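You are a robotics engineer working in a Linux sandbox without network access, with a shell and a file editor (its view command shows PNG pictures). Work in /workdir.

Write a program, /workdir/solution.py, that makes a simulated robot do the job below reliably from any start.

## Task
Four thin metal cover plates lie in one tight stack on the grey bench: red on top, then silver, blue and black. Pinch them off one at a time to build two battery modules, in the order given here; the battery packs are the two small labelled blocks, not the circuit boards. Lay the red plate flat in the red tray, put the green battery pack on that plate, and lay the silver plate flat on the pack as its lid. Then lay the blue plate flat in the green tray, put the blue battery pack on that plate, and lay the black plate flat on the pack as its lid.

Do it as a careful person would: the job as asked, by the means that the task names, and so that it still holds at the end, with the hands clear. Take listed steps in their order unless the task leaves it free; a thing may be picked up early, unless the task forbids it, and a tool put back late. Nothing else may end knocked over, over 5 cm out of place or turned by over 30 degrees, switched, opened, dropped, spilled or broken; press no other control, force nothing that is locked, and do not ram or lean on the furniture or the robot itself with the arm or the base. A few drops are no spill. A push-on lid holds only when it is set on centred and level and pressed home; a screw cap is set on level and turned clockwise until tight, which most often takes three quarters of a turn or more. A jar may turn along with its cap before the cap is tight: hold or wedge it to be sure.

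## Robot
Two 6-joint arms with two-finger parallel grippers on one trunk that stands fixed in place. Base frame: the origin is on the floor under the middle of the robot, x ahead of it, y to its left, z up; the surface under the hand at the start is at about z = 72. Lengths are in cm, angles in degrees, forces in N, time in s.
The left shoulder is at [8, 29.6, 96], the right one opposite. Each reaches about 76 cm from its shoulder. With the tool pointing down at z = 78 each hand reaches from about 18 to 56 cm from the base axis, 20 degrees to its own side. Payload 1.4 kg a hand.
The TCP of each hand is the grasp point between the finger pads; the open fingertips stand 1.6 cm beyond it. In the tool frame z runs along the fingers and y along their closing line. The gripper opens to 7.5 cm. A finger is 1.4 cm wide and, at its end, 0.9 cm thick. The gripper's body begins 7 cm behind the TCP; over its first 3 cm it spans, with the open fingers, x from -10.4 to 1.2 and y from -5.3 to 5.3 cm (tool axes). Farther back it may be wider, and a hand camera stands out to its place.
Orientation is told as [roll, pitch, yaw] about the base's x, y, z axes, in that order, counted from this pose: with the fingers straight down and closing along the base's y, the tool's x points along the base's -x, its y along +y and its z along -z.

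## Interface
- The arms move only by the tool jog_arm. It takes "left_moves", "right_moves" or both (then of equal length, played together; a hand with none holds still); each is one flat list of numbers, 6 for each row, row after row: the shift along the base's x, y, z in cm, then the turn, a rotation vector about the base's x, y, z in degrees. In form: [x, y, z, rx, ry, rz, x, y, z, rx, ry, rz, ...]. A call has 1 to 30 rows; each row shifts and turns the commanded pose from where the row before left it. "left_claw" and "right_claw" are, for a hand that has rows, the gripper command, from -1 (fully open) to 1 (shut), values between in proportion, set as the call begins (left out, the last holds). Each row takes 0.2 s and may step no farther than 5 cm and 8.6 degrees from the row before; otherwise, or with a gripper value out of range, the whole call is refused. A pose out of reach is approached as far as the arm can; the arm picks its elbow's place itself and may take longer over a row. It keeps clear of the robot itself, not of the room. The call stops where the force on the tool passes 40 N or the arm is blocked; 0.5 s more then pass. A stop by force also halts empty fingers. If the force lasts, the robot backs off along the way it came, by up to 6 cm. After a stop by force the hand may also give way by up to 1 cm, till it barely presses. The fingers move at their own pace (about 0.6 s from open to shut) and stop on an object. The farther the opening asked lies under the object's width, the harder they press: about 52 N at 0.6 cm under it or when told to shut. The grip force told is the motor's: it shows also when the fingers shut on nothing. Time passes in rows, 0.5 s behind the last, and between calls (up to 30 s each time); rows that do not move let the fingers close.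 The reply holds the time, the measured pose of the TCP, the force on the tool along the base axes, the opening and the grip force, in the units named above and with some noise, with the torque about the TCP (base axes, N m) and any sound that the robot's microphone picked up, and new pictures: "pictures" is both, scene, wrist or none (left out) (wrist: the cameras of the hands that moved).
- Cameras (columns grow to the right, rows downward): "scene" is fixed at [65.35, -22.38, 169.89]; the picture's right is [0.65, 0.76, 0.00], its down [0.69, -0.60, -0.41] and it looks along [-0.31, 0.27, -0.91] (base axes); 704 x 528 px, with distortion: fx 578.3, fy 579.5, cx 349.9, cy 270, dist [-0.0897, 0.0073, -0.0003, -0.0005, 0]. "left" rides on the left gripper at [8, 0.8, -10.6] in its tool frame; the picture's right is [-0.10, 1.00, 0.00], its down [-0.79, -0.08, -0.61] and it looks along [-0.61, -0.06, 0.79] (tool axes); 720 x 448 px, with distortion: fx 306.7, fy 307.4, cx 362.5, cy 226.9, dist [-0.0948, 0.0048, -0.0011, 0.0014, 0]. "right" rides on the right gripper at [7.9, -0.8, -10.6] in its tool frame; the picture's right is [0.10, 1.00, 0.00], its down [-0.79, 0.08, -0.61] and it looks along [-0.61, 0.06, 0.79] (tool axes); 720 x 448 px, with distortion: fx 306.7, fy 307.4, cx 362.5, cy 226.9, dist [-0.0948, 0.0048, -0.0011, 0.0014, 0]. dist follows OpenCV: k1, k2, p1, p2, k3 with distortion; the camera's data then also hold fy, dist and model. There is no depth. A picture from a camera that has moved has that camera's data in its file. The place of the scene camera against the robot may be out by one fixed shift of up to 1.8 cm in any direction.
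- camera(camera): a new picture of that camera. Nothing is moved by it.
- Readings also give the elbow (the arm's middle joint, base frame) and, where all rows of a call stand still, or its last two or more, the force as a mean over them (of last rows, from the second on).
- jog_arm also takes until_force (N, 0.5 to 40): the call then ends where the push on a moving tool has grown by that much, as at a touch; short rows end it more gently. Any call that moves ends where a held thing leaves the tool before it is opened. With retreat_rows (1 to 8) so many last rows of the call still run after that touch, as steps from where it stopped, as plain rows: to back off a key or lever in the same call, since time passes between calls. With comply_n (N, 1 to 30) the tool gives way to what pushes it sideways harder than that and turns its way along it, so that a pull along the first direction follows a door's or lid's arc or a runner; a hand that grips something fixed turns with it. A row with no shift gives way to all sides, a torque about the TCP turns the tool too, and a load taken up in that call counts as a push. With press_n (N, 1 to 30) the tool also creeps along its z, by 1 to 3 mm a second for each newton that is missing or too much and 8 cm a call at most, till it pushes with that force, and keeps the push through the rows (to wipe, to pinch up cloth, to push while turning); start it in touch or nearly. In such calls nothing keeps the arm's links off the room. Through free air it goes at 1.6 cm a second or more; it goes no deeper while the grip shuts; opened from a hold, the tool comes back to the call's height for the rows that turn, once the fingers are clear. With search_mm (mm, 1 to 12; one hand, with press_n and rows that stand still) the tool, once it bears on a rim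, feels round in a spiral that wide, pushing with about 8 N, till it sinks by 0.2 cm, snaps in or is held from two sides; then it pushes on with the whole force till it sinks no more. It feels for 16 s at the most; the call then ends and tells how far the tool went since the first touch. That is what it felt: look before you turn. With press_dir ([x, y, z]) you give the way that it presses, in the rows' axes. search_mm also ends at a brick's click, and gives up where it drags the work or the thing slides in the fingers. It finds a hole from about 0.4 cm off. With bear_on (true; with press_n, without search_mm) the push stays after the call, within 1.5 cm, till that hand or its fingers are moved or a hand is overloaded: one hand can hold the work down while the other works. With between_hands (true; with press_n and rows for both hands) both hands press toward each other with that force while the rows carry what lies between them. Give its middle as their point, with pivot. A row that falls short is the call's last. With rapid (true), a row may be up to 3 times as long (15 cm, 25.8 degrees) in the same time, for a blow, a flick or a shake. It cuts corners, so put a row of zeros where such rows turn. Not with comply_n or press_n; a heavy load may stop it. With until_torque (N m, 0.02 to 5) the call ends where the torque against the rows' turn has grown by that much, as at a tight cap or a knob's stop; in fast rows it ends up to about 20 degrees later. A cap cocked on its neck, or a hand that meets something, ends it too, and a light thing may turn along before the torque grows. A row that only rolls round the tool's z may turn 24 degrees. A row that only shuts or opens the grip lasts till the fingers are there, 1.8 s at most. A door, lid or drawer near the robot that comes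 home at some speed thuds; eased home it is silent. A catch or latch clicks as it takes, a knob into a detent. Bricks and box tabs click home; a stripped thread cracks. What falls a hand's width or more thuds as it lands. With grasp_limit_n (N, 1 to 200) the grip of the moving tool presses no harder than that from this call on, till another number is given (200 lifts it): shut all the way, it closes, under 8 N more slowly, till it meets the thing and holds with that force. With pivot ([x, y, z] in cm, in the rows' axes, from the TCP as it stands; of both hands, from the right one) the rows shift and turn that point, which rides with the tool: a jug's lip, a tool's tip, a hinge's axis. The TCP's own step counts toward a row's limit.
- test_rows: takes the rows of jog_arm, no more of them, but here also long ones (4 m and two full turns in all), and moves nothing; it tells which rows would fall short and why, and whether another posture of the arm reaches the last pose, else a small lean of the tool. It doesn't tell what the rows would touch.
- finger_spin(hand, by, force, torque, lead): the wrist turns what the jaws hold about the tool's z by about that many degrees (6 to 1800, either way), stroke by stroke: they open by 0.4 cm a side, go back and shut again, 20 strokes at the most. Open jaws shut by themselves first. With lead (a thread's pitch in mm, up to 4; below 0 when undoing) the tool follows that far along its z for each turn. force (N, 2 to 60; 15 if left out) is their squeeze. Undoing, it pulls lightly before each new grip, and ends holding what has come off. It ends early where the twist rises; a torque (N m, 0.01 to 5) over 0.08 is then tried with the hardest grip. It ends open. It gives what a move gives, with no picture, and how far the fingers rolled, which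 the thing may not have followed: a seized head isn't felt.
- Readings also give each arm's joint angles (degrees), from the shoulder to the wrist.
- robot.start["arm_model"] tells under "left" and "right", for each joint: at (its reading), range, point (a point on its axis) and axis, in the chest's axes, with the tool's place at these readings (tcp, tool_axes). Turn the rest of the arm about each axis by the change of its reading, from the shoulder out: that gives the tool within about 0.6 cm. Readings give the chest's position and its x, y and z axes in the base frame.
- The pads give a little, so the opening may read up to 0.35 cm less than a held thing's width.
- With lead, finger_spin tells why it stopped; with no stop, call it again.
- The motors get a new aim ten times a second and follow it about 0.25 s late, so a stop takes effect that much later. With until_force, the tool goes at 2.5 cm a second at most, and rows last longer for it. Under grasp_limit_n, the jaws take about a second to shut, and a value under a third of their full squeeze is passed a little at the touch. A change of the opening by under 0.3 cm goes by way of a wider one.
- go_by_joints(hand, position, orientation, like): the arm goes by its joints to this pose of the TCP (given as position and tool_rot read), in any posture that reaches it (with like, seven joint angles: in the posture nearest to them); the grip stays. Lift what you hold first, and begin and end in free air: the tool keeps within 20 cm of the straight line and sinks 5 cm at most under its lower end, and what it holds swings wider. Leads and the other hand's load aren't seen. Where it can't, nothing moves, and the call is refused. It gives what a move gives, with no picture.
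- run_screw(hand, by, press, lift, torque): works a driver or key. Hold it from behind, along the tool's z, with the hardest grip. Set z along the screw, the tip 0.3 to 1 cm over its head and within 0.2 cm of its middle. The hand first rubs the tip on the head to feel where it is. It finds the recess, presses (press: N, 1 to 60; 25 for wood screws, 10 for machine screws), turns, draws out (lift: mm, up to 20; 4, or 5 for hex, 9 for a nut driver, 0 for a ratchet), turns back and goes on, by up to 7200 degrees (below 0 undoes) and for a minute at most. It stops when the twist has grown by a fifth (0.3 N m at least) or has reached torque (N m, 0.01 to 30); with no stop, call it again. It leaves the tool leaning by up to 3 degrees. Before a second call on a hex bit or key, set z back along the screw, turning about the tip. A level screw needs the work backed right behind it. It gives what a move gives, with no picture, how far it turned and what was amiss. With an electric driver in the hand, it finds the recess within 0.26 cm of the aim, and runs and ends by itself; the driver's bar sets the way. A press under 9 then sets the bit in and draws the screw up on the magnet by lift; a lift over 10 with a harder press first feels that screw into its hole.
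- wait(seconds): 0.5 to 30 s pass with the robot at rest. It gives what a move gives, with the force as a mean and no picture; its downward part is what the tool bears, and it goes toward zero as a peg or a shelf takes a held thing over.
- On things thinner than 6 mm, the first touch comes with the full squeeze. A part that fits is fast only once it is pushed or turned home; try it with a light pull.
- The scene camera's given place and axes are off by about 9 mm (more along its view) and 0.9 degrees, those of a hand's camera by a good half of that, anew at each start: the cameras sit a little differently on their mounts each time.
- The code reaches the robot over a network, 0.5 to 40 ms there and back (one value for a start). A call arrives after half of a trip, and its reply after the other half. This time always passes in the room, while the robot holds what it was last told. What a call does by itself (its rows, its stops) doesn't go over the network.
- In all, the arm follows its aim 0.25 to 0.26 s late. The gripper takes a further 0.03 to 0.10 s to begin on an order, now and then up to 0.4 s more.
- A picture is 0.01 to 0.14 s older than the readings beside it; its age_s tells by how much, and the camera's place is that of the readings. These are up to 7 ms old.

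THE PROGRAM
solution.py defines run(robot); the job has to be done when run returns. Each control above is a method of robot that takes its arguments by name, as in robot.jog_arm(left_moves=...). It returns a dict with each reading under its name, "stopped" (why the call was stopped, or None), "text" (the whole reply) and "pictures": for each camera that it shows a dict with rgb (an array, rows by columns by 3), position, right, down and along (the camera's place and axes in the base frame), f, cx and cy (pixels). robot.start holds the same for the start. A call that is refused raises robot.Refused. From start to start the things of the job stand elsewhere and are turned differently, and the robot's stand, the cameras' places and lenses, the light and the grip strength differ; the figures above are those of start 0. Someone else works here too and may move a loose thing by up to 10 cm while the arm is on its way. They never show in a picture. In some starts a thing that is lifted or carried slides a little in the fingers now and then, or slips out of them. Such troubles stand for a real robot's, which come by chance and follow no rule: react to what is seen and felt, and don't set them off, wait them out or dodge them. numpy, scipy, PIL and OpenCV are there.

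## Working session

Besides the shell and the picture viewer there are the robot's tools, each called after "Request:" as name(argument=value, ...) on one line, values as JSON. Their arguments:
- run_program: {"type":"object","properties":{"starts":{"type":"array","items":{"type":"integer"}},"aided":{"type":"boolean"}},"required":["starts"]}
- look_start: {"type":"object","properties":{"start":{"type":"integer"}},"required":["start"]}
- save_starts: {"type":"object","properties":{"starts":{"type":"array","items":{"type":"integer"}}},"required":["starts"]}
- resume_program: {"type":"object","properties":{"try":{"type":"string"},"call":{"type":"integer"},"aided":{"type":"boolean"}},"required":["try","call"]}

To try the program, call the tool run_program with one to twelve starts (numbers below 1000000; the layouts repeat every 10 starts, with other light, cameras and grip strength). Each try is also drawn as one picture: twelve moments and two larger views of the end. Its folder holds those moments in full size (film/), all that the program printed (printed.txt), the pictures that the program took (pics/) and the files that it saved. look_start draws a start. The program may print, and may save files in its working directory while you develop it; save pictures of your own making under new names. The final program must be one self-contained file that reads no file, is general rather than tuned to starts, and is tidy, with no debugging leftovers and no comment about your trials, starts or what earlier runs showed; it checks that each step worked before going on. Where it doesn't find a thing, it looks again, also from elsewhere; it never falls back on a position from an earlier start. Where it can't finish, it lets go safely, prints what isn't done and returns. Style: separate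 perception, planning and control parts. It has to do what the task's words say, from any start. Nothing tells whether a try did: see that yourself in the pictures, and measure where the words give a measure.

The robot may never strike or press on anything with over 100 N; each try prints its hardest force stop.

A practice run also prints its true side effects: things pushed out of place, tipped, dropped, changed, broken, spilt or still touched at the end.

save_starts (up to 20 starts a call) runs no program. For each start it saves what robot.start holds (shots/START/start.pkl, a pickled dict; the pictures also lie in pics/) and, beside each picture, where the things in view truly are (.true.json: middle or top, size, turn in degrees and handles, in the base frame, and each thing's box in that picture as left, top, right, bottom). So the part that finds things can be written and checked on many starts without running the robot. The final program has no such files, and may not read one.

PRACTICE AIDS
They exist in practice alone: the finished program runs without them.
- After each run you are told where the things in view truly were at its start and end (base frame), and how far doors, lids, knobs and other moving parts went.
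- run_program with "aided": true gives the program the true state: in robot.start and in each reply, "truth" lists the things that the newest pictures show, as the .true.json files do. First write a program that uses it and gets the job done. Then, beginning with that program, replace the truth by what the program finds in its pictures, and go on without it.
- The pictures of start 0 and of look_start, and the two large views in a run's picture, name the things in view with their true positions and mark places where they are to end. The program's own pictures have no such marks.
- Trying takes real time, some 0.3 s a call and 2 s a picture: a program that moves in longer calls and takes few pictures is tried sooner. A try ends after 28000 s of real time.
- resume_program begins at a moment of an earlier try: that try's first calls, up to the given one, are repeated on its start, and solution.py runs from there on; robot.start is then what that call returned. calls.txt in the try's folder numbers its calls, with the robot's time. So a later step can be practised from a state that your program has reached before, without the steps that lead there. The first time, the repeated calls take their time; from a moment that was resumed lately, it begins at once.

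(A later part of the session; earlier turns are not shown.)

```bash
cd /workdir; cat src/30_outlines.py src/40_calibration.py
```

```text
# ---------------------------------------------------------------------------
# Perception: finding a thing in a picture and fitting its outline
# ---------------------------------------------------------------------------

def ring(length, width, radius, height, shift=0.0):
    """Corners of a level rectangle with rounded corners."""
    angles = np.radians(np.linspace(0, 90, 4) + np.arange(0, 360, 90)[:, None])
    x = np.array([[1], [-1], [-1], [1]]) * (length / 2 - radius) + radius * np.cos(angles)
    y = np.array([[1], [1], [-1], [-1]]) * (width / 2 - radius) + radius * np.sin(angles)
    return np.c_[x.ravel() + shift, y.ravel(), np.full(x.size, height)]


class Profiles:
    """Colours along lines that cross an outline from within, in steps of half a pixel."""

    PADDING = 5

    def __init__(self, view, pixels, normals, reach):
        steps = np.arange(-2 * (reach + self.PADDING), 2 * (reach + self.PADDING) + 1) / 2
        self.colours = view.colours(pixels[:, None] + normals[:, None] * steps[:, None])
        self.offsets = self.at(steps[None], 0)[0]

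    def at(self, values, shift):
        """For each place on the lines, the value that many pixels farther out."""
        first = int(2 * (self.PADDING + shift))
        return values[:, first:values.shape[1] - 4 * self.PADDING + first]

    def drop(self, values):
        return self.at(values, -1) - self.at(values, 1)


def colour_edge(profiles, colour):
    """Strength of the edge at which a colour ends, and where such an edge is plausible."""
    values, pure = chroma(profiles.colours, colour), purity(profiles.colours, colour)
    plausible = (profiles.at(pure, -3) > 1) & (profiles.at(values, 3) < 0.35 * profiles.at(values, -3))
    return profiles.drop(values), plausible & (profiles.drop(values) > 0.025)


def body_edge(profiles, colour):
    """The same, but without a say where the colour goes on beyond the outline."""
    strength, plausible = colour_edge(profiles, colour)
    goes_on = (purity(profiles.colours, colour) > 1).mean(1) > 0.8
    return np.where(goes_on[:, None] & ~plausible.any(1, keepdims=True), np.nan, strength), plausible


def label_edge(profiles, colour):
    """The same for the edge of a dark label on a coloured ground."""
    values, pure = chroma(profiles.colours, colour), purity(profiles.colours, colour)
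    plausible = (profiles.at(pure, 2) > 1) & (profiles.at(values, -2) < 0.5 * profiles.at(values, 2))
    return -profiles.drop(values), plausible & (profiles.drop(values) < -0.02)


def face_edge(profiles, colour):
    """The same for the first sharp change, of whatever colour, at which a plate's smooth face ends."""
    colours = sum(np.roll(profiles.colours, shift, 0) for shift in (-1, 0, 1)) / 3
    change = np.linalg.norm(np.roll(colours, -2, 1) - np.roll(colours, 2, 1), axis=2)
    step, roughness = profiles.at(change, 0), np.maximum(profiles.at(change, -3), profiles.at(change, -4))
    plausible = (profiles.at(purity(colours, colour), -3) > 1) & (step > 2 * roughness + 0.04)
    return step, plausible & (step >= profiles.at(change, -0.5)) & (step >= profiles.at(change, 0.5))


@dataclass(frozen=True, eq=False)
class Shape:
    """A kind of thing: the convex contours that show, the turns that change its look, and how wide
    the fingers open for it."""

    name: str
    size: tuple
    contours: tuple
    opening: float = FULL_OPENING
    turns: tuple = (0,)

    @property
    def body(self):
        length, width, height = self.size
        return np.vstack([ring(length, width, 0.05, 0.0), ring(length, width, 0.05, height)])

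    def footprint(self, margin=0.0, spacing=0.3):
        """A grid of points on the underside."""
        xs, ys = (np.linspace(-extent / 2 - margin, extent / 2 + margin, int(extent / spacing) + 2)
                  for extent in self.size[:2])
        return np.array(list(product(xs, ys, [0.0])))


TRAY = Shape("tray", (20.0, 13.0, 2.5),
             ((np.vstack([ring(19.67, 12.67, 0.9, 0.0), ring(20.0, 13.0, 1.0, 2.2)]), colour_edge),))
PACK = Shape("pack", (7.0, 3.8, 2.2),
             ((np.vstack([ring(6.9, 3.7, 0.3, 0.65), ring(6.9, 3.7, 0.3, 2.05)]), body_edge),
              (ring(4.35, 2.8, 0.02, 2.2, shift=0.6), label_edge)), opening=6.4, turns=(0, 180))
PLATE = Shape("plate", (8.0, 5.0, 0.2), ((ring(7.7, 4.75, 0.05, 0.2), face_edge),), opening=6.2)
GREY_RIM = 0.16


def outline(view, pose, corners, spacing=3.0):
    """Evenly spaced points on the outline of a convex solid: in its own axes, as pixels, and normals."""
    local = view.pose.inverse @ pose @ corners
    if local[:, 2].min() < 1:
        return np.zeros((0, 3)), np.zeros((0, 2)), np.zeros((0, 2))
    flat = local[:, :2] / local[:, 2:]
    first = cv2.convexHull(flat.astype(np.float32), returnPoints=False)[:, 0]
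    last = np.roll(first, -1)
    ends = np.r_[0, np.cumsum(np.linalg.norm(flat[first] - flat[last], axis=1))]
    count = int(np.clip(ends[-1] * view.focal[0] / spacing, 40, 200))
    along = np.interp((np.arange(count) + 0.5) / count * ends[-1], ends, np.arange(len(ends)))
    first, last, share = first[along.astype(int)], last[along.astype(int)], along % 1
    share = share * local[first, 2] / (share * local[first, 2] + (1 - share) * local[last, 2])
    runs = corners[last] - corners[first]
    points = corners[first] + share[:, None] * runs
    pixels = view.project(pose @ points)
    tangents = view.project(pose @ (points + 1e-3 * runs)) - pixels
    tangents /= np.linalg.norm(tangents, axis=1, keepdims=True) + 1e-12
    return points, pixels, np.c_[tangents[:, 1], -tangents[:, 0]]


def find_edges(view, pixels, normals, cue, colour, reach):
    """How far out along each normal the edge lies (not a number if nowhere), and which are in view."""
    profiles = Profiles(view, pixels, normals, reach)
    strength, plausible = cue(profiles, colour)
    score = np.where(plausible, np.sqrt(np.abs(strength)), 0) * np.exp(-0.5 * (profiles.offsets / reach) ** 2)
    rows = np.arange(len(pixels))
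    best = np.clip(np.nan_to_num(score).argmax(1), 1, len(profiles.offsets) - 2)
    before, peak, after = (strength[rows, best + step] for step in (-1, 0, 1))
    fraction = np.clip(0.5 * (after - before) / np.maximum(2 * peak - before - after, 1e-6), -1, 1)
    offsets = np.where(score[rows, best] > 0, profiles.offsets[best] + fraction / 2, np.nan)
    return offsets, np.isfinite(strength[:, np.abs(profiles.offsets) <= 2]).all(1)


def share_in_view(view, shape, pose):
    """The share of a thing's outline that nothing would hide."""
    pixels = outline(view, pose, shape.contours[0][0])[1]
    return np.isfinite(view.colours(pixels[None])[0, :, 0]).mean() if len(pixels) else 0.0


@dataclass
class Sighting:
    """A fitted outline. For a twist t of the pose, |matrix @ t - misfit| tells how ill it would fit."""

    pose: Pose
    in_camera: Pose
    matrix: np.ndarray
    misfit: np.ndarray
    visible: float
    support: float
    surprise: float


def fit_outline(view, shape, colour, guess, covariance):
    """Moves a guessed pose, as far as its covariance allows, until the contours lie on the edges.
    The edge of a grey face may show on either side of the plate's bare rim."""
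    prior = np.linalg.inv(covariance)
    twist, ceiling = np.zeros(6), 45
    rim = GREY_RIM * view.focal[0] / np.linalg.norm(guess.p - view.pose.p) if colour in GREYS else 0.0
    for _ in range(8):
        pose = guess @ Pose.of_twist(twist)
        slopes, offsets, visible = [], [], []
        for corners, cue in shape.contours:
            points, pixels, normals = outline(view, pose, corners)
            if not len(points):
                return None
            moved = [view.project(pose @ Pose.of_twist(step) @ points) for step in 0.01 * np.eye(6)]
            slopes.append(np.einsum("knc,nc->nk", (moved - pixels) / 0.01, normals))
            spread = np.sqrt(np.median(np.einsum("nk,kl,nl->n", slopes[-1], covariance, slopes[-1])))
            reach = int(np.clip(2 * spread, 3, ceiling))
            found, seen = find_edges(view, pixels + rim / 2 * normals, normals, cue, colour, reach + int(rim / 2))
            offsets.append(found)
            visible.append(seen)
        slopes, offsets, visible = np.vstack(slopes), np.concatenate(offsets), np.concatenate(visible)
        found = np.isfinite(offsets)
        if found.sum() < 12:
            return None
        slopes, offsets, step = slopes[found], offsets[found], np.zeros(6)
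        scale = max(0.5, reach / 4)
        for _ in range(5):
            on_rim = np.clip(offsets - slopes @ step, -rim / 2, rim / 2) * 0.85
            weights = 24 / len(found) / (scale ** 2 + (offsets - on_rim - slopes @ step) ** 2)
            step = np.linalg.solve(slopes.T * weights @ slopes + prior,
                                   slopes.T * weights @ (offsets - on_rim) - prior @ twist)
        twist += step
        ceiling = max(3, int(0.62 * reach))
    pose, misfit = guess @ Pose.of_twist(twist), offsets - on_rim - slopes @ step
    blur_bias = np.r_[np.sqrt(weights), 1 / (0.4 + rim / 2)]
    system = np.vstack([np.c_[slopes, misfit] * np.sqrt(weights)[:, None], np.zeros(7)])
    reduced = np.linalg.qr(np.c_[blur_bias, system], mode="r")[1:7, 1:]
    support = np.count_nonzero((np.abs(misfit) < 1.3) & visible[found]) / max(visible.sum(), 1)
    return Sighting(pose, view.pose.inverse @ pose, reduced[:, :6], reduced[:, 6],
                    visible.mean(), support, twist @ prior @ twist)


def box(x, y, length, width):
    return (np.abs(x) < length / 2) & (np.abs(y) < width / 2)


def patterns(shape, x, y):
    """Weights, over a top view of the shape, for its colour, for edges along y, and for any edge."""
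    length, width, _ = shape.size
    inside = box(x, y, length - 0.5, width - 0.5)
    around = box(x, y, length + 2.4, width + 2.4) & ~box(x, y, length + 0.8, width + 0.8)
    parts = [[(0.6, inside), (-0.4, around)]]
    if shape is PACK:
        parts = [[(0.45, inside & ~box(x, y, 4.6, 3.0)), (-0.3, box(x, y, 3.4, 2.4)), (-0.25, around)]]
    if shape is PLATE:
        ends = box(np.abs(x) - length / 2 + 0.1, y, 0.5, width - 0.8)
        sides = box(x, np.abs(y) - width / 2 + 0.1, length - 0.8, 0.5)
        face = box(x, y, length - 1.6, width - 1.6)
        parts = [[(0.4, inside), (-0.1, around)], [(0.3, ends), (-0.3, sides)], [(-0.3, face)]]
    return [sum(weight * region / region.sum() for weight, region in part).astype(np.float32) for part in parts]


def edge_map(colours):
    """Sharp edges as complex numbers of a size up to 1, whose angle is twice that of the edge's normal."""
    smooth = cv2.GaussianBlur(colours, (3, 3), 0)
    gradients = cv2.Sobel(smooth, -1, 1, 0) + 1j * cv2.Sobel(smooth, -1, 0, 1)
    squares = np.nan_to_num((gradients ** 2).sum(2) / 64)
    squares = cv2.blur(squares.real, (5, 5)) + 1j * cv2.blur(squares.imag, (5, 5))
    return squares / (np.abs(squares) + 0.035 ** 2)


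def search(view, shape, colour, height, area, count):
    """Scores and poses at which a level thing at that height is likeliest to be, within an area."""
    cell = 0.5 if shape is TRAY else 0.24
    half = int((np.hypot(*shape.size[:2]) / 2 + 2) / cell)
    xs, ys = (np.arange(low - half * cell, high + half * cell, cell / 2) for low, high in area)
    grid = np.dstack([*np.meshgrid(xs, ys), np.full((len(ys), len(xs)), height + 0.8 * shape.size[2])])
    colours = view.colours(view.project(grid))
    match = np.nan_to_num(np.clip(2 * (purity(colours, colour) - 1), -1, 1))[::2, ::2]
    edges = edge_map(colours)[::2, ::2]
    u, v = np.meshgrid(*[np.arange(-half, half + 1) * cell] * 2)
    yaws, scores = np.arange(0, 180, 7.5), []
    for turn in np.exp(-1j * np.radians(yaws)):
        local = (u + 1j * v) * turn
        features = match, (edges * turn ** 2).real, np.abs(edges)
        scores.append(sum(cv2.filter2D(feature.astype(np.float32), -1, weights)
                          for feature, weights in zip(features, patterns(shape, local.real, local.imag))))
    scores, grid = np.array(scores)[:, half:-half, half:-half], grid[::2, ::2][half:-half, half:-half]
    found = []
    for _ in range(count):
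        yaw, row, column = best = np.unravel_index(scores.argmax(), scores.shape)
        if scores[best] > 0.25:
            found.append((scores[best], Pose.level(*grid[row, column, :2], height, yaws[yaw])))
        scores[:, np.linalg.norm(grid - grid[row, column], axis=2) < 0.5 * shape.size[1]] = 0
    return found


# ---------------------------------------------------------------------------
# Perception: calibrating the arms and cameras from the fitted outlines
# ---------------------------------------------------------------------------

class Unknowns:
    """A block of errors to be estimated, with the spread that they have beforehand."""

    def __init__(self, spread):
        self.spread = np.array(spread, float)
        self.errors = np.zeros(len(spread))
        self.index = None


class Landmark(Unknowns):
    """The pose of a thing for as long as it stays put."""

    def __init__(self, anchor, spread):
        super().__init__(spread)
        self.anchor = anchor

    @property
    def pose(self):
        return self.anchor @ Pose.of_twist(self.errors)


class SceneCameraModel(Unknowns):
    def __init__(self, picture):
        super().__init__([1.0, 1.0, 1.0, 0.8, 0.8, 0.8])
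        self.nominal = reported_pose(picture)

    def camera(self, _joints):
        """The camera's pose, and the twist that each error gives it."""
        return self.nominal @ Pose.of_twist(self.errors), twist_axes(self.nominal.R)


class ArmModel(Unknowns):
    """Where a hand and its camera truly are: the joints are offset and sag, the mounts are off."""

    JOINTS, STAND, MOUNT = slice(0, 9), slice(9, 15), slice(15, 21)

    def __init__(self, start, side):
        offsets, sag = [1.0, 1.5, 1.5, 4.0, 1.5, 3.0], [0.6, 0.6, 0.6]
        stand, mount = [2.0, 1.0, 1.0, 1.2, 1.2, 1.2], [0.3, 0.3, 0.3, 0.35, 0.35, 0.35]
        super().__init__(offsets + sag + stand + mount)
        self.chain = Chain(start, side)
        self.shoulder = Pose(self.chain.points[0])
        self.nominal_mount = self.chain.read_hand(start).inverse @ reported_pose(start["pictures"][side])

    @property
    def stand(self):
        return self.shoulder @ Pose.of_twist(self.errors[self.STAND]) @ self.shoulder.inverse

    @property
    def mount(self):
        return self.nominal_mount @ Pose.of_twist(self.errors[self.MOUNT])

    def deflection(self, joints):
        """Maps the joints' errors to the angles by which the joints stand off their readings."""
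        levers = self.chain.forward(joints)[1][2]
        return np.c_[np.eye(6), np.diag(levers)[:, 1:4]]

    def hand(self, joints):
        return self.stand @ self.chain.forward(joints + self.deflection(joints) @ self.errors[self.JOINTS])[0]

    def camera(self, joints):
        """The camera's pose, and the twist that each error gives it."""
        deflection, stand = self.deflection(joints), self.stand
        hand, jacobian = self.chain.forward(joints + deflection @ self.errors[self.JOINTS])
        hand = stand @ hand
        camera = hand @ self.mount
        by_joints = twist_transfer(camera.p - hand.p) @ twist_axes(stand.R) @ jacobian @ deflection
        return camera, np.c_[by_joints, twist_transfer(camera.p - self.shoulder.p), twist_axes(camera.R)]

    def joints_for(self, hand):
        """The joint readings at which the hand is truly there; None if the arm is too short."""
        angles = self.chain.inverse(self.stand.inverse @ hand)
        if angles is None:
            return None
        unsagged = angles - self.errors[:6]
        return angles - self.deflection(unsagged) @ self.errors[self.JOINTS]


@dataclass
class Observation:
    model: Unknowns
    joints: np.ndarray
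    landmark: Landmark
    in_camera: Pose
    matrix: np.ndarray
    misfit: np.ndarray


class Calibration:
    """A robust least-squares estimate of all camera, arm and landmark errors from all sightings."""

    PLAY = np.diag([0.06, 0.06, 0.06, 0.15, 0.15, 0.15]) ** 2

    def __init__(self, start):
        self.blocks, self.observations, self.covariance = [], [], np.zeros((0, 0))
        self.models = {side: self.include(ArmModel(start, side)) for side in SIDES}
        self.models["scene"] = self.include(SceneCameraModel(start["pictures"]["scene"]))

    def include(self, block):
        block.index = len(self.covariance) + np.arange(len(block.spread))
        self.blocks.append(block)
        self.covariance = block_diag(self.covariance, np.diag(block.spread ** 2))
        return block

    def place(self, view):
        """Gives a view the present estimate of its camera's pose."""
        model = self.models[view.camera]
        view.pose, jacobian = model.camera(view.joints)
        view.doubt = jacobian @ self.covariance[np.ix_(model.index, model.index)] @ jacobian.T + self.PLAY

    @staticmethod
    def leverage(camera, pose):
        """Maps a twist of the camera to the twist by which a thing seems to move."""
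        return -twist_axes(pose.R.T) @ twist_transfer(pose.p - camera.p)

    def linearise(self, model, joints, landmark):
        """The landmark's pose in the camera's axes, its change with the errors, and their indices."""
        camera, jacobian = model.camera(joints)
        pose = landmark.pose
        slopes = np.c_[self.leverage(camera, pose) @ jacobian, np.eye(6)]
        return camera.inverse @ pose, slopes, np.r_[model.index, landmark.index]

    def doubt(self, view, landmark):
        """Covariance of the pose in which the landmark should show in this view."""
        _, slopes, index = self.linearise(self.models[view.camera], view.joints, landmark)
        leverage = self.leverage(view.pose, landmark.pose)
        return slopes @ self.covariance[np.ix_(index, index)] @ slopes.T + leverage @ self.PLAY @ leverage.T

    def add(self, view, landmark, sighting):
        play = sighting.matrix @ self.leverage(view.pose, sighting.pose)
        whiten = np.linalg.inv(np.linalg.cholesky(np.eye(6) + play @ self.PLAY @ play.T))
        self.observations.append(Observation(self.models[view.camera], view.joints, landmark,
                                             sighting.in_camera, whiten @ sighting.matrix,
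                                             whiten @ sighting.misfit))
        self.improve(trusted=self.observations[-1])
        self.improve()
        self.place(view)

    def improve(self, trusted=None):
        """One Gauss-Newton step in which ill-fitting observations, but for a trusted one, count little."""
        prior = 1 / np.concatenate([block.spread for block in self.blocks]) ** 2
        information = np.diag(prior)
        gradient = prior * np.concatenate([block.errors for block in self.blocks])
        for seen in self.observations:
            in_camera, slopes, index = self.linearise(seen.model, seen.joints, seen.landmark)
            residual = seen.matrix @ (seen.in_camera.inverse @ in_camera).twist - seen.misfit
            slopes = seen.matrix @ slopes
            weight = 1 if seen is trusted else 1 / (1 + residual @ residual / 12)
            information[np.ix_(index, index)] += weight * slopes.T @ slopes
            gradient[index] += weight * slopes.T @ residual
        self.covariance = np.linalg.inv(information)
        step = self.covariance @ gradient
        for block in self.blocks:
            block.errors = block.errors - step[block.index]
```

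```bash
cd /workdir; cat src/50_world.py
```

```text
# ---------------------------------------------------------------------------
# Perception: what lies where
# ---------------------------------------------------------------------------

def area_around(points, margin):
    """The part of the bench within a margin of these points."""
    places = np.clip(np.reshape(points, (-1, 3))[:, :2], *BENCH_AREA.T)
    return np.clip([places.min(0) - margin, places.max(0) + margin], *BENCH_AREA.T).T


def overlap(first, second):
    return np.clip(first.T, *second.T).T


class Thing:
    """A tray, pack or plate. It can only lie on things of a lower layer, which were there before it."""

    def __init__(self, colour, shape, layer, stacked_on=()):
        self.colour, self.shape, self.layer, self.stacked_on = colour, shape, layer, stacked_on
        self.landmark = None
        self.whereabouts = BENCH_AREA

    def __str__(self):
        return f"the {self.colour} {self.shape.name}"

    @property
    def known(self):
        return self.whereabouts is None

    @property
    def pose(self):
        """Its origin is the middle of its underside."""
        return self.landmark.pose

    def heights(self, points):
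        """Height of its upper side over or under these points; that of the bench where it is not."""
        pose, (length, width, height) = self.pose, self.shape.size
        local = pose.inverse @ points
        climb = (height - local[..., 2]) / pose.R[2, 2]
        x, y, _ = np.moveaxis(local + climb[..., None] * pose.R[2], -1, 0)
        heights = np.where(box(x, y, length, width), points[..., 2] + climb, BENCH_Z)
        return np.where(box(x, y, *TRAY_INSIDE), BENCH_Z + TRAY_FLOOR, heights) if self.shape is TRAY else heights

    def lies_over(self, other):
        points = self.pose @ self.shape.footprint(-0.3, spacing=0.8)
        return self.layer > other.layer and (other.heights(points) > BENCH_Z).any()

    def walls_between(self, first, second):
        """Corners of those walls of this tray that have the two points on different sides."""
        walls = []
        for axis, sign in product((0, 1), (-1, 1)):
            beyond = sign * (self.pose.inverse @ [first, second])[:, axis] - TRAY_INSIDE[axis] / 2
            if beyond.prod() < 0:
                wall = TRAY.body
                wall[:, axis] = sign * np.maximum(sign * wall[:, axis], TRAY_INSIDE[axis] / 2)
                walls.append(self.pose @ wall)
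        return walls


def ground(points, things):
    """Height, at these points, of the bench and of these things on it."""
    return np.max([np.full(points.shape[:-1], BENCH_Z)] + [thing.heights(points) for thing in things], axis=0)


@dataclass
class Finding:
    """A pose that explains a picture, how well it does, and whether it takes a stack to lie beneath."""

    merit: float
    pose: Pose
    sighting: Sighting
    stacked: bool


class World:
    """The things of the job as last seen, and the ground that they make for one another."""

    FLAT = np.array([20.0, 20.0, 0.03, 0.2, 0.2, 60.0])
    TILTED = np.array([20.0, 20.0, 0.6, 12.0, 12.0, 60.0])
    NEARBY = np.array([0.4, 0.4, np.inf, np.inf, np.inf, 4.0])
    SLOPES = np.array(list(product(np.arange(-5, 6) * 0.15, repeat=2)))
    NUDGES = [Pose(attitude(heading) @ [1.3, 0, 0]).turned(turn)
              for heading, turn in product(range(0, 360, 60), (-10, 10))]

    def __init__(self, start):
        self.calibration = Calibration(start)
        self.trays = {colour: Thing(colour, TRAY, 0) for colour in ("red", "green")}
        self.packs = {colour: Thing(colour, PACK, 1) for colour in ("green", "blue")}
        self.plates = {}
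        for layer, colour in enumerate(("black", "blue", "silver", "red"), 2):
            self.plates[colour] = Thing(colour, PLATE, layer, list(self.plates.values()))
        self.things = [*self.trays.values(), *self.packs.values(), *self.plates.values()]

    @property
    def known(self):
        return [thing for thing in self.things if thing.known]

    def load(self, thing):
        """What lies on or in the thing."""
        return [other for other in self.known if other.lies_over(thing)]

    def plate_under(self, thing):
        """The topmost plate that the thing lies on, if any."""
        return max((plate for plate in self.plates.values() if plate.known and thing.lies_over(plate)),
                   key=lambda plate: plate.layer, default=None)

    def beneath(self, thing):
        """All that the thing could lie on."""
        return [other for other in self.known if other.layer < thing.layer]

    def around(self, thing):
        """All that stays where it is when the thing is cleared and moved."""
        return [other for other in self.known if other is not thing and not (thing.known and other.lies_over(thing))]

    def gap(self, thing, pose, margin):
        """The least height of the thing's underside, widened by a margin, over the ground."""
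        points = pose @ thing.shape.footprint(margin)
        return (points[:, 2] - ground(points, self.beneath(thing))).min()

    def rest(self, thing, pose):
        """How the thing comes to lie on the ground, with its middle and heading as in this pose."""
        level, grid = Pose.level(*pose.p[:2], BENCH_Z, pose.yaw), thing.shape.footprint(-0.3)
        under, slope = ground(level @ grid, self.beneath(thing)), np.zeros(2)
        for scale in (1, 0.2, 0.04):
            slopes = slope + scale * self.SLOPES
            heights = (under - slopes @ grid[:, :2].T).max(1)
            best = np.argmin(heights + 0.15 * np.linalg.norm(slopes, axis=1))
            slope = slopes[best]
        pitch, roll = np.degrees(np.arctan([slope[0], slope[1] / np.hypot(1, slope[0])]))
        return Pose([*pose.p[:2], heights[best]], attitude(pose.yaw, pitch, roll))

    def firm_spots(self, thing, pose):
        """Points of the thing's top, in its axes, on which a finger can press without tipping it."""
        grid = thing.shape.footprint(-0.3)
        points = self.rest(thing, pose) @ grid
        gaps = points[:, 2] - ground(points, self.beneath(thing))
        hull = cv2.convexHull(grid[gaps < gaps.min() + 0.08, :2].astype(np.float32))
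        firm = [cv2.pointPolygonTest(hull, (x, y), True) > 0.45 for x, y, _ in grid]
        return grid[firm] + [0, 0, thing.shape.size[2]]

    def in_place(self, thing, under):
        """Whether the thing lies flat within a tray, or flat and square on another thing."""
        offset = under.pose.inverse @ thing.pose
        if under.shape is TRAY:
            x, y, _ = (offset @ ring(thing.shape.size[0], thing.shape.size[1] + 1.8, 0.05, 0)).T
            placed, height = box(x, y, *TRAY_INSIDE).all(), TRAY_FLOOR
        else:
            placed = np.linalg.norm(offset.p[:2]) < 0.7 and abs(wrapped(offset.yaw, 180)) < 8
            height = under.shape.size[2]
        return placed and offset.tilt < 3 and abs(offset.p[2] - height) < 0.17

    def spread(self, pose):
        return self.FLAT if pose.tilt < 3 else self.TILTED

    def put(self, thing, pose, nearby=NEARBY):
        """Takes the thing to be about at this pose."""
        thing.landmark = self.calibration.include(Landmark(pose, np.minimum(self.spread(pose), nearby)))
        thing.whereabouts = None

    def stack_up(self, plates, pose):
        """Takes the plates to lie on one another on the bench, square beneath this pose."""
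        for level, plate in enumerate(plates):
            self.put(plate, Pose.level(*pose.p[:2], BENCH_Z + level * PLATE.size[2], pose.yaw))

    def lift(self, thing):
        """Takes the thing off the ground; wherever it comes down, it is on top."""
        self.stack_up([plate for plate in thing.stacked_on if plate.known and thing.lies_over(plate)], thing.pose)
        thing.whereabouts = area_around(thing.pose.p, 8)
        thing.landmark, thing.stacked_on = None, ()
        thing.layer = 1 + max(other.layer for other in self.things)

    def unblocked(self, view, thing, pose):
        """The view without what may hide the thing at this pose."""
        solids = [other.pose @ other.shape.body for other in self.known if other.layer > thing.layer]
        if thing.shape is not TRAY and pose.p[2] < BENCH_Z + 0.9:
            solids += [wall for tray in self.trays.values() if tray.known and tray.pose.distance(pose) < 18
                       for wall in tray.walls_between(view.pose.p, pose.p)]
        return view.behind(solids, 2)

    def track(self, view, thing):
        """Fits the thing where it is expected; tells whether it is there, or None if that is out of view."""
        clear = self.unblocked(view, thing, thing.pose)
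        if share_in_view(clear, thing.shape, thing.pose) < 0.3:
            return None
        doubt = self.calibration.doubt(view, thing.landmark)
        seen = fit_outline(clear, thing.shape, thing.colour, thing.pose, doubt)
        if seen is None or seen.support < 0.62 or seen.surprise > 25:
            return False
        self.calibration.add(view, thing.landmark, seen)
        return True

    def fit(self, view, thing, guess, stacked):
        """Fits the thing as it could lie, on the ground or on its stack, while it looks as in the guess."""
        ray = guess.p - view.pose.p
        height = BENCH_Z + PLATE.size[2] * len(thing.stacked_on) if stacked else self.rest(thing, guess).p[2]
        start = guess.shifted(ray * (height - guess.p[2]) / ray[2])
        start = start if stacked else self.rest(thing, start)
        doubt = view.doubt_at(start) + np.diag(np.minimum(self.spread(start), 1.5 * self.NEARBY)) ** 2
        seen = fit_outline(self.unblocked(view, thing, start), thing.shape, thing.colour, start, doubt)
        if seen is None or seen.visible < 0.45:
            return None
        tilted = start.tilt >= 3
        pose = seen.pose if tilted else Pose(np.r_[seen.pose.p[:2], start.p[2]], start.R).turned(seen.pose.yaw - start.yaw)
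        play = 0.6 if tilted else 0.15
        if not stacked and (self.gap(thing, pose, -0.6) < -play or self.gap(thing, pose, 0.3) > play):
            return None
        for other in self.plates.values():
            alike = other is not thing and other.colour in GREYS and thing.colour in GREYS
            if alike and other.known and other.pose.distance(pose) < 2 and not self.load(other):
                return None
        return Finding(seen.support * seen.visible ** 0.3 + 0.05 * stacked - 0.06 * tilted, pose, seen, stacked)

    def best_fit(self, view, thing, guesses):
        ways = product(guesses, thing.shape.turns, {False, bool(thing.stacked_on)})
        findings = [self.fit(view, thing, guess.turned(turn), stacked) for guess, turn, stacked in ways]
        return max(filter(None, findings), key=lambda finding: finding.merit, default=None)

    def seek(self, view, thing, area):
        """Searches an area of the view for the thing, lying flat or leaning; tells whether it is found."""
        levels = BENCH_Z + np.array([0.0] if thing.shape is TRAY else [0.3, 1.4, 2.6])
        scored = [found for level in levels for found in search(view, thing.shape, thing.colour, level, area, 3)]
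        guesses = [pose for _, pose in sorted(scored, key=lambda found: -found[0])]
        best = self.best_fit(view, thing, guesses)
        if thing.shape is not TRAY and (best is None or best.merit < 0.8):
            nudged = [guess @ nudge for guess in guesses[:3] for nudge in self.NUDGES]
            best = self.best_fit(view, thing, guesses + nudged)
        if best is None or best.merit < 0.62:
            return False
        self.relocate(thing, best)
        self.calibration.add(view, thing.landmark, best.sighting)
        return True

    def relocate(self, thing, finding):
        """Puts the thing where it was found, along with what lay on it and the stack that it lies on."""
        pose = finding.pose
        if thing.landmark:
            if thing.shape is not PACK and abs(wrapped(pose.yaw - thing.pose.yaw)) > 90:
                pose = pose.turned(180)
            for other in self.load(thing):
                self.put(other, pose @ thing.pose.inverse @ other.pose)
        if finding.stacked and not all(plate.known and plate.pose.distance(pose) < 2.5 for plate in thing.stacked_on):
            self.stack_up(thing.stacked_on, pose)
        self.put(thing, finding.pose, nearby=np.inf)

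    def update(self, view, thing):
        """Looks for the thing where it was and around there; tells whether it is seen, or may be hidden."""
        return self.track(view, thing) is not False or self.seek(view, thing, area_around(thing.pose.p, 13))

    def watch_trays(self, view, hand):
        """Updates the trays near the hand; one that should be in plain view but is not counts as lost."""
        for tray in self.trays.values():
            if tray.known and tray.pose.distance(hand) < 24 and self.track(view, tray) is False:
                in_plain_view = share_in_view(view, TRAY, tray.pose) > 0.6
                if not self.seek(view, tray, area_around(tray.pose.p, 13)) and in_plain_view:
                    tray.whereabouts = area_around(tray.pose.p, 11)

    def face_shows(self, view, plate):
        """Whether what is in view of the plate's face has its colour."""
        colours = view.colours(view.project(plate.pose @ plate.shape.footprint(-0.4))[None])[0]
        colours = colours[np.isfinite(colours[:, 0])]
        return len(colours) < 10 or np.mean(purity(colours, plate.colour) > 1) > 0.3

    def clutter(self, view):
        """A test of whether the view shows, at points of the bench, anything but it and the known things."""
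        clear = view.behind([thing.pose @ thing.shape.body for thing in self.known], 5)

        def cluttered(points):
            pixels = view.project(points * [1, 1, 0] + [0, 0, BENCH_Z])[None]
            if np.isnan(view.colours(pixels)).any() or points[:, 0].min() < BENCH_AREA[0, 0] + 3:
                return True
            colours = clear.colours(pixels)[0]
            colours = np.vstack([colours[np.isfinite(colours[:, 0])], np.ones(3)])
            usual = np.median(colours, axis=0).clip(0.65)
            foreign = (np.abs(colours - usual).max(1) > 0.3) | (purity(colours, "silver") < 1)
            return foreign.sum() > 0.015 * len(points)

        return cluttered
```

```bash
cd /workdir; cat src/60_planning.py src/70_control.py
```

```text
# ---------------------------------------------------------------------------
# Planning
# ---------------------------------------------------------------------------

@dataclass
class Grip:
    """A way to take a thing across its width: the hand, in the thing's axes, as it closes and as it holds."""

    side: str
    closing: Pose
    holding: Pose
    shallow: bool
    cost: float = 0.0
    spin: float = 0.0


class Planner:
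    """Chooses grips, places, viewpoints and routes that the arms reach without strain."""

    RELAY_COST = 9.0
    HAND_CORNERS = np.array([[x, y, z] for (x, z), y in product(((10.4, 8.6), (-10.5, 10.0)), (-4.0, 4.0))])

    def __init__(self, world):
        self.world, self.models = world, world.calibration.models

    def strain(self, side, hand):
        """How near this pose is to the ends of the arm's reach (infinite beyond), and the wrist's spin."""
        model = self.models[side]
        joints = model.joints_for(hand)
        if joints is None or not 29 < joints[2] < 150:
            return np.inf, 0.0
        if (joints < model.chain.limits[:, 0] + 4).any() or (joints > model.chain.limits[:, 1] - 4).any():
            return np.inf, 0.0
        return (max(0, 50 - joints[2]) / 18) ** 2 + (max(0, abs(joints[5]) - 95) / 20) ** 2, joints[5]

    def column_strain(self, side, hand):
        """The same for coming down to this pose from above."""
        strain, spin = self.strain(side, hand)
        return (strain if np.isinf(strain) else max(strain, self.strain(side, hand.raised(6))[0])), spin

    def has_room(self, shape, hand, obstacles):
        """Whether the hand, opened for a thing of this shape, is clear of the obstacles at this pose."""
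        inner, outer = shape.size[1] / 2, shape.opening / 2
        layers = ((0.0, -0.4, 0.3, outer + 0.55), (0.9, -0.9, 1.1, outer + 0.8), (2.2, -1.0, 1.4, outer + 1.0))
        points = hand @ np.array([[x, sign * y, z] for z, back, front, reach in layers for x, y, sign in
                                  product(np.linspace(back, front, 5), np.arange(reach, inner, -0.3), (-1, 1))])
        clear = points[:, 2] > ground(points, obstacles) - 0.05
        return clear.all() and (hand @ self.HAND_CORNERS)[:, 2].min() > BENCH_Z + 3.5

    @staticmethod
    def plate_grips(plain):
        """Grips on a plate's edges, each finger reaching just beneath its face or well beyond it."""
        _, width, thickness = PLATE.size
        reaches = (PINCH_DEPTH, 0.4, 0.65)
        depths = zip(reaches, reaches) if plain else product(reaches, repeat=2)
        places, leans = ((0,), (0, 7, 14)) if plain else ((0, 1.2, -1.2, 2.3, -2.3), (0, 7, 14, -12, 24, -24))
        for (right, left), along, lean in product(depths, places, leans):
            shallow = min(right, left) == PINCH_DEPTH
            if not shallow or 0 <= lean <= 14:
                roll = np.degrees((right - left) / width)
                tips = Pose([along, 0, thickness - (right + left) / 2], attitude(0, lean, roll))
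                hand = tips @ Pose([TIP_EDGE * np.sign(lean), 0, 0])
                cost = (lean / (6 if shallow else 16)) ** 2 + abs(along) + abs(roll) / 4 + 0.65 - min(right, left)
                yield Grip(None, hand, hand, shallow, cost)

    @staticmethod
    def pack_grips(plain):
        """Grips on a pack's sides; a rolled hand reaches farther, and the pack turns to its fingers."""
        for lean, roll in product((0, 8, 16, 24, 31), (0,) if plain else (0, 7, -7, 14, -14, 21, -21)):
            holding = Pose([0.8 * np.tan(np.radians(lean)), 0, 0.65 + lean / 150], attitude(0, lean))
            closing = holding.raised(2.2 * np.sin(np.radians(abs(roll)))) @ Pose(R=attitude(0, 0, roll))
            yield Grip(None, closing, holding, False, (lean / 16) ** 2 + abs(roll) / 3)

    def grips(self, thing, pose, plain=False):
        """The grips, or just the plain ones, with which the arms can take the thing there, the easiest first."""
        shape, obstacles, grips = thing.shape, self.world.around(thing), []
        can_feel = pose.tilt < 12 and len(self.world.firm_spots(thing, pose)) > 0
        ways = self.plate_grips(plain) if shape is PLATE else self.pack_grips(plain)
        for grip, turn in product(ways, (Pose(), Pose().turned(180))):
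            hand = pose @ turn @ grip.closing
            margins = (0,) if grip.shallow or shape is PACK else (0.25, 0)
            if grip.shallow and not can_feel or not all(self.has_room(shape, hand.raised(-m), obstacles) for m in margins):
                continue
            for side in SIDES:
                strain, spin = self.column_strain(side, hand)
                if np.isfinite(strain):
                    grips.append(Grip(side, turn @ grip.closing, turn @ grip.holding, grip.shallow, grip.cost + strain, spin))
        return sorted(grips, key=lambda grip: grip.cost)

    def touches(self, plate, grip):
        """For each finger, where its tip is in the hand, and the hand, in the plate's axes, as it alone touches."""
        spots, closing = self.world.firm_spots(plate, plate.pose), grip.closing
        lean = np.degrees(np.arcsin(closing.R[2, 0]))
        across = attitude(closing.yaw)[:, 1]
        if not len(spots):
            raise Setback(f"{plate} would tip at a touch")
        touches = []
        for sign in (-1, 1):
            spot = spots[np.linalg.norm(spots - closing.p - 1.3 * sign * across, axis=1).argmin()]
            half = np.clip((PLATE.opening / 2 + sign * spot @ across) / 2, 0.8, 2.2)
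            tip = np.array([-TIP_EDGE * np.sign(round(lean)), sign * half, 0])
            touches.append((tip, Pose(spot, attitude(closing.yaw, lean, -2.5 * sign)) @ Pose(-tip)))
        return touches

    def facing(self, grip, goal):
        """The cost of bringing a held thing to the goal the easier way round, and the goal turned that way."""
        options = []
        for turned in (goal, goal.turned(180)):
            strain, spin = self.column_strain(grip.side, turned @ grip.holding)
            options.append((strain + abs(spin - grip.spin) / 200, turned))
        return min(options, key=lambda option: option[0])

    def transfer(self, grips, goal, limit=np.inf):
        """The cost, under a limit, of the best of these grips for bringing a thing to the goal, and that grip."""
        best, tried = (limit, None), set()
        for grip in grips:
            key = grip.side, grip.holding.p.tobytes(), grip.holding.R.tobytes()
            if grip.cost < best[0] and key not in tried:
                tried.add(key)
                cost = grip.cost + self.facing(grip, goal)[0]
                best = (cost, grip) if cost < best[0] else best
        return best

    def module_place(self, tray, parts):
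        """The pose in the tray at which the parts, each given with its grips, are stacked most easily."""
        places = [((along / 4) ** 2 + (across / 1.8) ** 2 + (0.8 if yaw % 90 else 0),
                   tray.pose @ Pose.level(along, across, TRAY_FLOOR, yaw))
                  for along, across, yaw in product((0, 2, -2, 4.3, -4.3), (0, 1.4, -1.4), range(0, 180, 15))]
        plate, best, lowest = parts[0][0], None, np.inf
        for cost, place in sorted(places, key=lambda option: option[0]):
            if cost >= lowest:
                break
            room = np.vstack([place @ PLATE.footprint(0.8), place @ ring(2.0, PLATE.opening + 2.2, 0.05, 0.0)])
            if np.abs(ground(room, self.world.around(plate)) - place.p[2]).max() > 0.15:
                continue
            goal = place
            for thing, grips in parts:
                direct, grip = self.transfer(grips, goal, min(self.RELAY_COST, lowest - cost))
                cost += direct
                if grip is None and cost < lowest:
                    cost += self.transfer(self.grips(thing, goal, plain=True), goal)[0]
                goal = goal.raised(thing.shape.size[2])
            if cost < lowest:
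                best, lowest = place, cost
        return best

    def spare_place(self, view, thing, grips, near, onward=None):
        """A bare spot of the bench, and a grip for it, from which an arm can bring the thing on to a goal."""
        cluttered, surroundings = self.world.clutter(view), self.world.known
        points = [np.array([x, y, BENCH_Z]) for x, y in product(range(27, 58, 3), range(-42, 43, 3))]
        best, lowest = (None, None), np.inf
        for point, yaw in product(sorted(points, key=lambda point: np.linalg.norm(point - near)), (0, 45, 90, 135)):
            spot, detour = Pose(point, attitude(yaw)), np.linalg.norm(point - near) / 10
            if detour >= lowest:
                break
            room = spot @ thing.shape.footprint(2.0)
            if (ground(room, surroundings) > BENCH_Z).any() or cluttered(room):
                continue
            cost, grip = self.transfer(grips, spot, min(lowest - detour, 3 * self.RELAY_COST))
            if grip and onward:
                cost += self.transfer(self.grips(thing, spot, plain=True), onward)[0]
            if grip and detour + cost < lowest:
                best, lowest = (spot, grip), detour + cost
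        return best

    def drag(self, view, thing):
        """The arm, its fingertips' pose on the thing, and the shift that slides the thing to where it can be gripped."""
        pose, (length, width, height) = thing.pose, thing.shape.size
        cluttered, best, lowest = self.world.clutter(view), None, np.inf
        for distance, heading in product((1.5, 2.5, 3.5, 5.0, 7.0, 9.0, 12.0), range(0, 360, 20)):
            way = attitude(heading)[:, 0]
            if distance / 4 >= lowest:
                break
            stations = [self.world.rest(thing, pose.shifted(way * part)) for part in np.arange(0, distance + 0.1, 0.5)]
            cost, end = distance / 4 + stations[-1].tilt / 3, stations[-1]
            heights = np.array([station.p[2] for station in stations])
            climbs = (heights - np.minimum.accumulate(heights)).max() > 0.06
            if cost >= lowest or climbs or cluttered(end @ thing.shape.footprint(0.8)):
                continue
            short = self.world.rest(thing, pose.shifted(way * (distance - 0.4)))
            grips = self.grips(thing, end, plain=True) and self.grips(thing, short, plain=True)
            lead = (way @ pose.R - 10 * pose.R[2])[:2] * (1 if thing.shape is PLATE else -1)
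            spot = np.r_[lead / np.abs(lead / [length / 2 - 1.3, width / 2 - 1.3]).max(), height]
            shift = end @ spot - pose @ spot
            for side, lean, yaw in product(SIDES, (0, 15, 30), range(0, 360, 30) if grips else ()):
                hand = Pose(pose @ spot, attitude(yaw, lean))
                strain = max(self.column_strain(side, hand)[0], self.column_strain(side, hand.shifted(shift))[0])
                total = cost + grips[0].cost / 3 + strain + lean / 15
                if total < lowest:
                    best, lowest = (side, pose.inverse @ hand, shift), total
        return best

    def heading(self, side, point):
        """The yaw at which the arm reaches straight out to this point."""
        x, y, _ = point - self.models[side].shoulder.p
        return np.degrees(np.arctan2(y, x))

    def viewpoint(self, side, point, height, turn=0.0, lean=0.0):
        """A pose at that height, turned and leaning about as asked, from which the camera sees the point."""
        for ahead, extra, swing in product((0, 4, 8, 12, 18, 24), (0, 15), (0, 20, -20, 45, -45, 90, -90)):
            level = Pose.level(*point[:2], BENCH_Z + height, self.heading(side, point) + turn + swing)
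            hand = level @ Pose([4 - ahead, 0, 0], attitude(0, lean + extra))
            if self.strain(side, hand)[0] < 1.5:
                return hand
        return None

    def sweep(self, area):
        """Arms and poses from which the hands' cameras see an area bit by bit, its middle first."""
        xs, ys = (np.linspace(low, high, 2 * int((high - low) / step) + 3)[1::2]
                  for (low, high), step in zip(area, (10, 18)))
        points = sorted(product(xs, ys), key=lambda point: np.linalg.norm(point - area.mean(1)))
        for turn, (x, y) in product((0, 70), points):
            side = "left" if y > 0 else "right"
            hand = self.viewpoint(side, np.array([x, y, BENCH_Z]), 13, turn * np.sign(y))
            if hand:
                yield side, hand

    def standoff(self, side, hand, sideways):
        """A pose a little beyond this one, and so far to the side, from which the camera sees under a load."""
        options = [hand.shifted(attitude(hand.yaw) @ [beyond, part * sideways, 0])
                   for part, beyond in product((1, 0.5, 0), (2.5, 1.2, 0))]
        return next((pose for pose in options if self.strain(side, pose)[0] < 3), hand)

    def route(self, side, start, end, shunned=()):
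        """Joint angles along an even way between two postures, bowed away from some points if it can be."""
        model, shares = self.models[side], np.linspace(0, 1, 13)
        plain = np.linspace(start, end, len(shares))
        hands = [model.hand(joints) for joints in plain]
        heights = np.linspace(hands[0].p[2], hands[-1].p[2], len(shares))
        chord = hands[-1].p - hands[0].p
        best, lowest = plain, np.inf
        for bow in (0, 0.1, -0.1, 0.2, -0.2, 0.3, -0.3):
            bowed = [Pose([*(hand.p[:2] + bow * np.sin(np.pi * share) * chord[1::-1] * [1, -1]), height], hand.R)
                     for hand, share, height in zip(hands, shares, heights)][1:-1]
            nearness = sum(max(0, 9 - hand.distance(Pose(point))) ** 2 for hand, point in product(bowed, shunned))
            if nearness + 40 * abs(bow) < lowest:
                path = [model.joints_for(hand) for hand in bowed]
                if all(joints is not None and 25 < joints[2] < 153 for joints in path):
                    best, lowest = [start, *path, end], nearness + 40 * abs(bow)
        return best


# ---------------------------------------------------------------------------
# Control
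# ---------------------------------------------------------------------------

class Arm:
    """Moves one hand to true poses, aiming each joint beyond its goal by what friction holds it back."""

    FRICTION = np.array([0.25, 0.65, 0.45, 0.3, 0.2, 0.2])
    GIVE = 0.05
    SHOULDER = np.array([0.0, 1.0, 0.0, 0.0, 0.0, 0.0])

    def __init__(self, robot, model):
        self.robot, self.model, self.chain, self.side = robot, model, model.chain, model.chain.side
        self.read(robot.start)
        self.aim = self.joints
        self.lag, self.lag_joints, self.landings = np.zeros(6), np.zeros(6), 0

    def read(self, reading):
        self.reading = reading
        self.joints = self.chain.read_joints(reading)
        self.opening = reading[self.side + "_opening"]
        self.squeeze = reading[self.side + "_grasp_force"]

    def tool_at(self, joints):
        return self.chain.forward(joints)[0] @ Chain.TOOL_IN_HAND

    @property
    def hand(self):
        return self.model.hand(self.joints)

    @property
    def holds(self):
        return self.squeeze > 4 and self.opening > 1.5

    def joints_for(self, hand):
        joints = self.model.joints_for(hand)
        if joints is None or (joints < self.chain.limits[:, 0]).any() or (joints > self.chain.limits[:, 1]).any():
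            raise Setback(f"a pose is out of the {self.side} arm's reach")
        return joints

    def send(self, aims, **options):
        """Commands these joint angles one after the other."""
        rows = []
        for aim in aims:
            step = self.tool_at(self.aim).step_to(self.tool_at(aim))
            count = int(max(np.linalg.norm(step[:3]) / 4.8, np.linalg.norm(step[3:]) / 8.3)) + 1
            rows += [step / count] * count
            self.aim = aim
        for first in range(0, len(rows), 30):
            moves, held = {self.side + "_moves": np.ravel(rows[first:first + 30]).tolist()}, self.holds
            self.read(self.robot.jog_arm(**moves, **options))
            if self.reading["stopped"] or "out of reach" in self.reading["text"]:
                self.aim = self.joints
                raise Setback(f"the {self.side} arm stopped: {self.reading['stopped'] or 'out of reach'}")
            if held and not self.holds and not options:
                raise Setback(f"the {self.side} hand lost its load")

    def anchor(self):
        """Sets the robot's commanded pose outright, so that it is known from here on."""
        hand = self.chain.forward(self.aim)[0]
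        yaw, pitch, roll = Rotation.from_matrix(hand.R).as_euler("ZYX", degrees=True)
        self.read(self.robot.go_by_joints(hand=self.side, position=self.tool_at(self.aim).p.tolist(),
                                          orientation=[roll, pitch, yaw], like=np.insert(self.aim, 2, 0).tolist()))

    def aims_along(self, path, speed):
        """Aims that ease along a path of joint angles at up to that many cm a row."""
        tools = [self.tool_at(joints) for joints in path]
        steps = np.array([before.step_to(after) for before, after in zip(tools, tools[1:])])
        efforts = np.maximum(np.linalg.norm(steps[:, :3], axis=1), np.linalg.norm(steps[:, 3:], axis=1) / 2.2)
        marks = np.r_[0, np.cumsum(efforts + 1e-6)]
        shares = (1 - np.cos(np.linspace(0, np.pi, int(1.57 * marks[-1] / speed) + 4))) / 2
        joints = np.transpose([np.interp(shares * marks[-1], marks, angles) for angles in np.transpose(path)])
        senses = np.clip(np.diff(joints, axis=0) / np.diff(shares)[:, None] / 0.6, -1, 1)
        return list(joints[1:] + self.FRICTION * senses)

    def follow(self, path):
        """Swings along a path of joint angles."""
        aims = self.aims_along(path, speed=4.5)
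        self.send(aims + aims[-1:])

    def line(self, start, goal):
        """Joint angles along the straight line between two poses."""
        step = start.step_to(goal)
        return [self.joints_for(Pose(start.p + share * step[:3], rotation(share * step[3:]) @ start.R))
                for share in np.linspace(0, 1, 6)]

    def slide(self, *goals):
        """Goes through poses along straight lines, the last at a gentler pace."""
        aims = []
        for start, goal in zip((self.hand, *goals), goals):
            aims += self.aims_along(self.line(start, goal), speed=1.2 if goal is goals[-1] else 2.5)
        self.send(aims + aims[-1:])

    def hop(self, goal):
        """Rises 2 cm over a pose and comes down on it, always alike, so that the joints lag alike."""
        joints = self.joints_for(goal)
        rise = self.joints_for(goal.raised(2)) - joints
        if not self.landings or np.abs(joints - self.lag_joints).max() > 8:
            self.lag, self.landings = -self.FRICTION * np.clip(rise / 0.6, -1, 1), 0
        self.lag_joints = joints
        low = joints + self.lag
        top = low + rise - 1.2 * self.SHOULDER
        clear = self.aim + rise / 2 - 1.2 * self.SHOULDER
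        descent = [low + share * rise for share in (0.75, 0.5, 0.25, 0, 0, 0)]
        self.send([clear, top, top, *descent, low - 0.65 * self.lag])
        return joints - self.joints

    def land(self, goal, higher, lower):
        """Hops onto a pose, learning the lag, until the hand rests no more than so much higher or lower."""
        for _ in range(20):
            shortfall = self.hop(goal)
            self.landings += 1
            self.lag = self.lag + shortfall * max(1 / self.landings, 0.25)
            if -lower < self.hand.p[2] - goal.p[2] < higher and self.hand.distance(goal) < 0.28:
                return
        self.landings = 0
        raise Setback(f"the {self.side} hand does not settle")

    def feel_down(self):
        """Lowers the hand, by the shoulder alone, until something bears it; tells how far the arm gives."""
        step = 0.55 * self.SHOULDER / abs(self.chain.forward(self.joints)[1][2, 1])
        for _ in range(4):
            before = self.hand
            self.send([self.aim + step] * 2)
            if self.hand.p[2] > before.p[2] - 0.15:
                return self.GIVE * (self.aim - self.joints - self.FRICTION) @ self.SHOULDER
        raise Setback(f"the {self.side} hand felt nothing beneath it")

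    def rub(self, shift):
        """Moves the hand by this shift while the shoulder bears down on it."""
        aims = self.aims_along(self.line(self.hand, self.hand.shifted(shift)), speed=0.5)
        self.send([aim + 0.9 * self.SHOULDER for aim in aims + aims[-1:]])

    def relax(self):
        """Takes the push off the shoulder."""
        self.send([self.aim + self.SHOULDER * (self.joints - self.aim - 0.3)] * 2)

    def lift(self, height):
        """Rises from a touch, at first by the shoulder alone so as to drag nothing along."""
        goal = self.hand.raised(height)
        self.send([self.aim + self.SHOULDER * (self.joints - self.aim - angle) for angle in (0.5, 1.0, 1.5)])
        self.slide(goal)

    def set_opening(self, opening):
        claw = float(np.clip(1 - 2 * opening / FULL_OPENING, -1, 1))
        self.send([self.aim], **{self.side + "_claw": claw})
```

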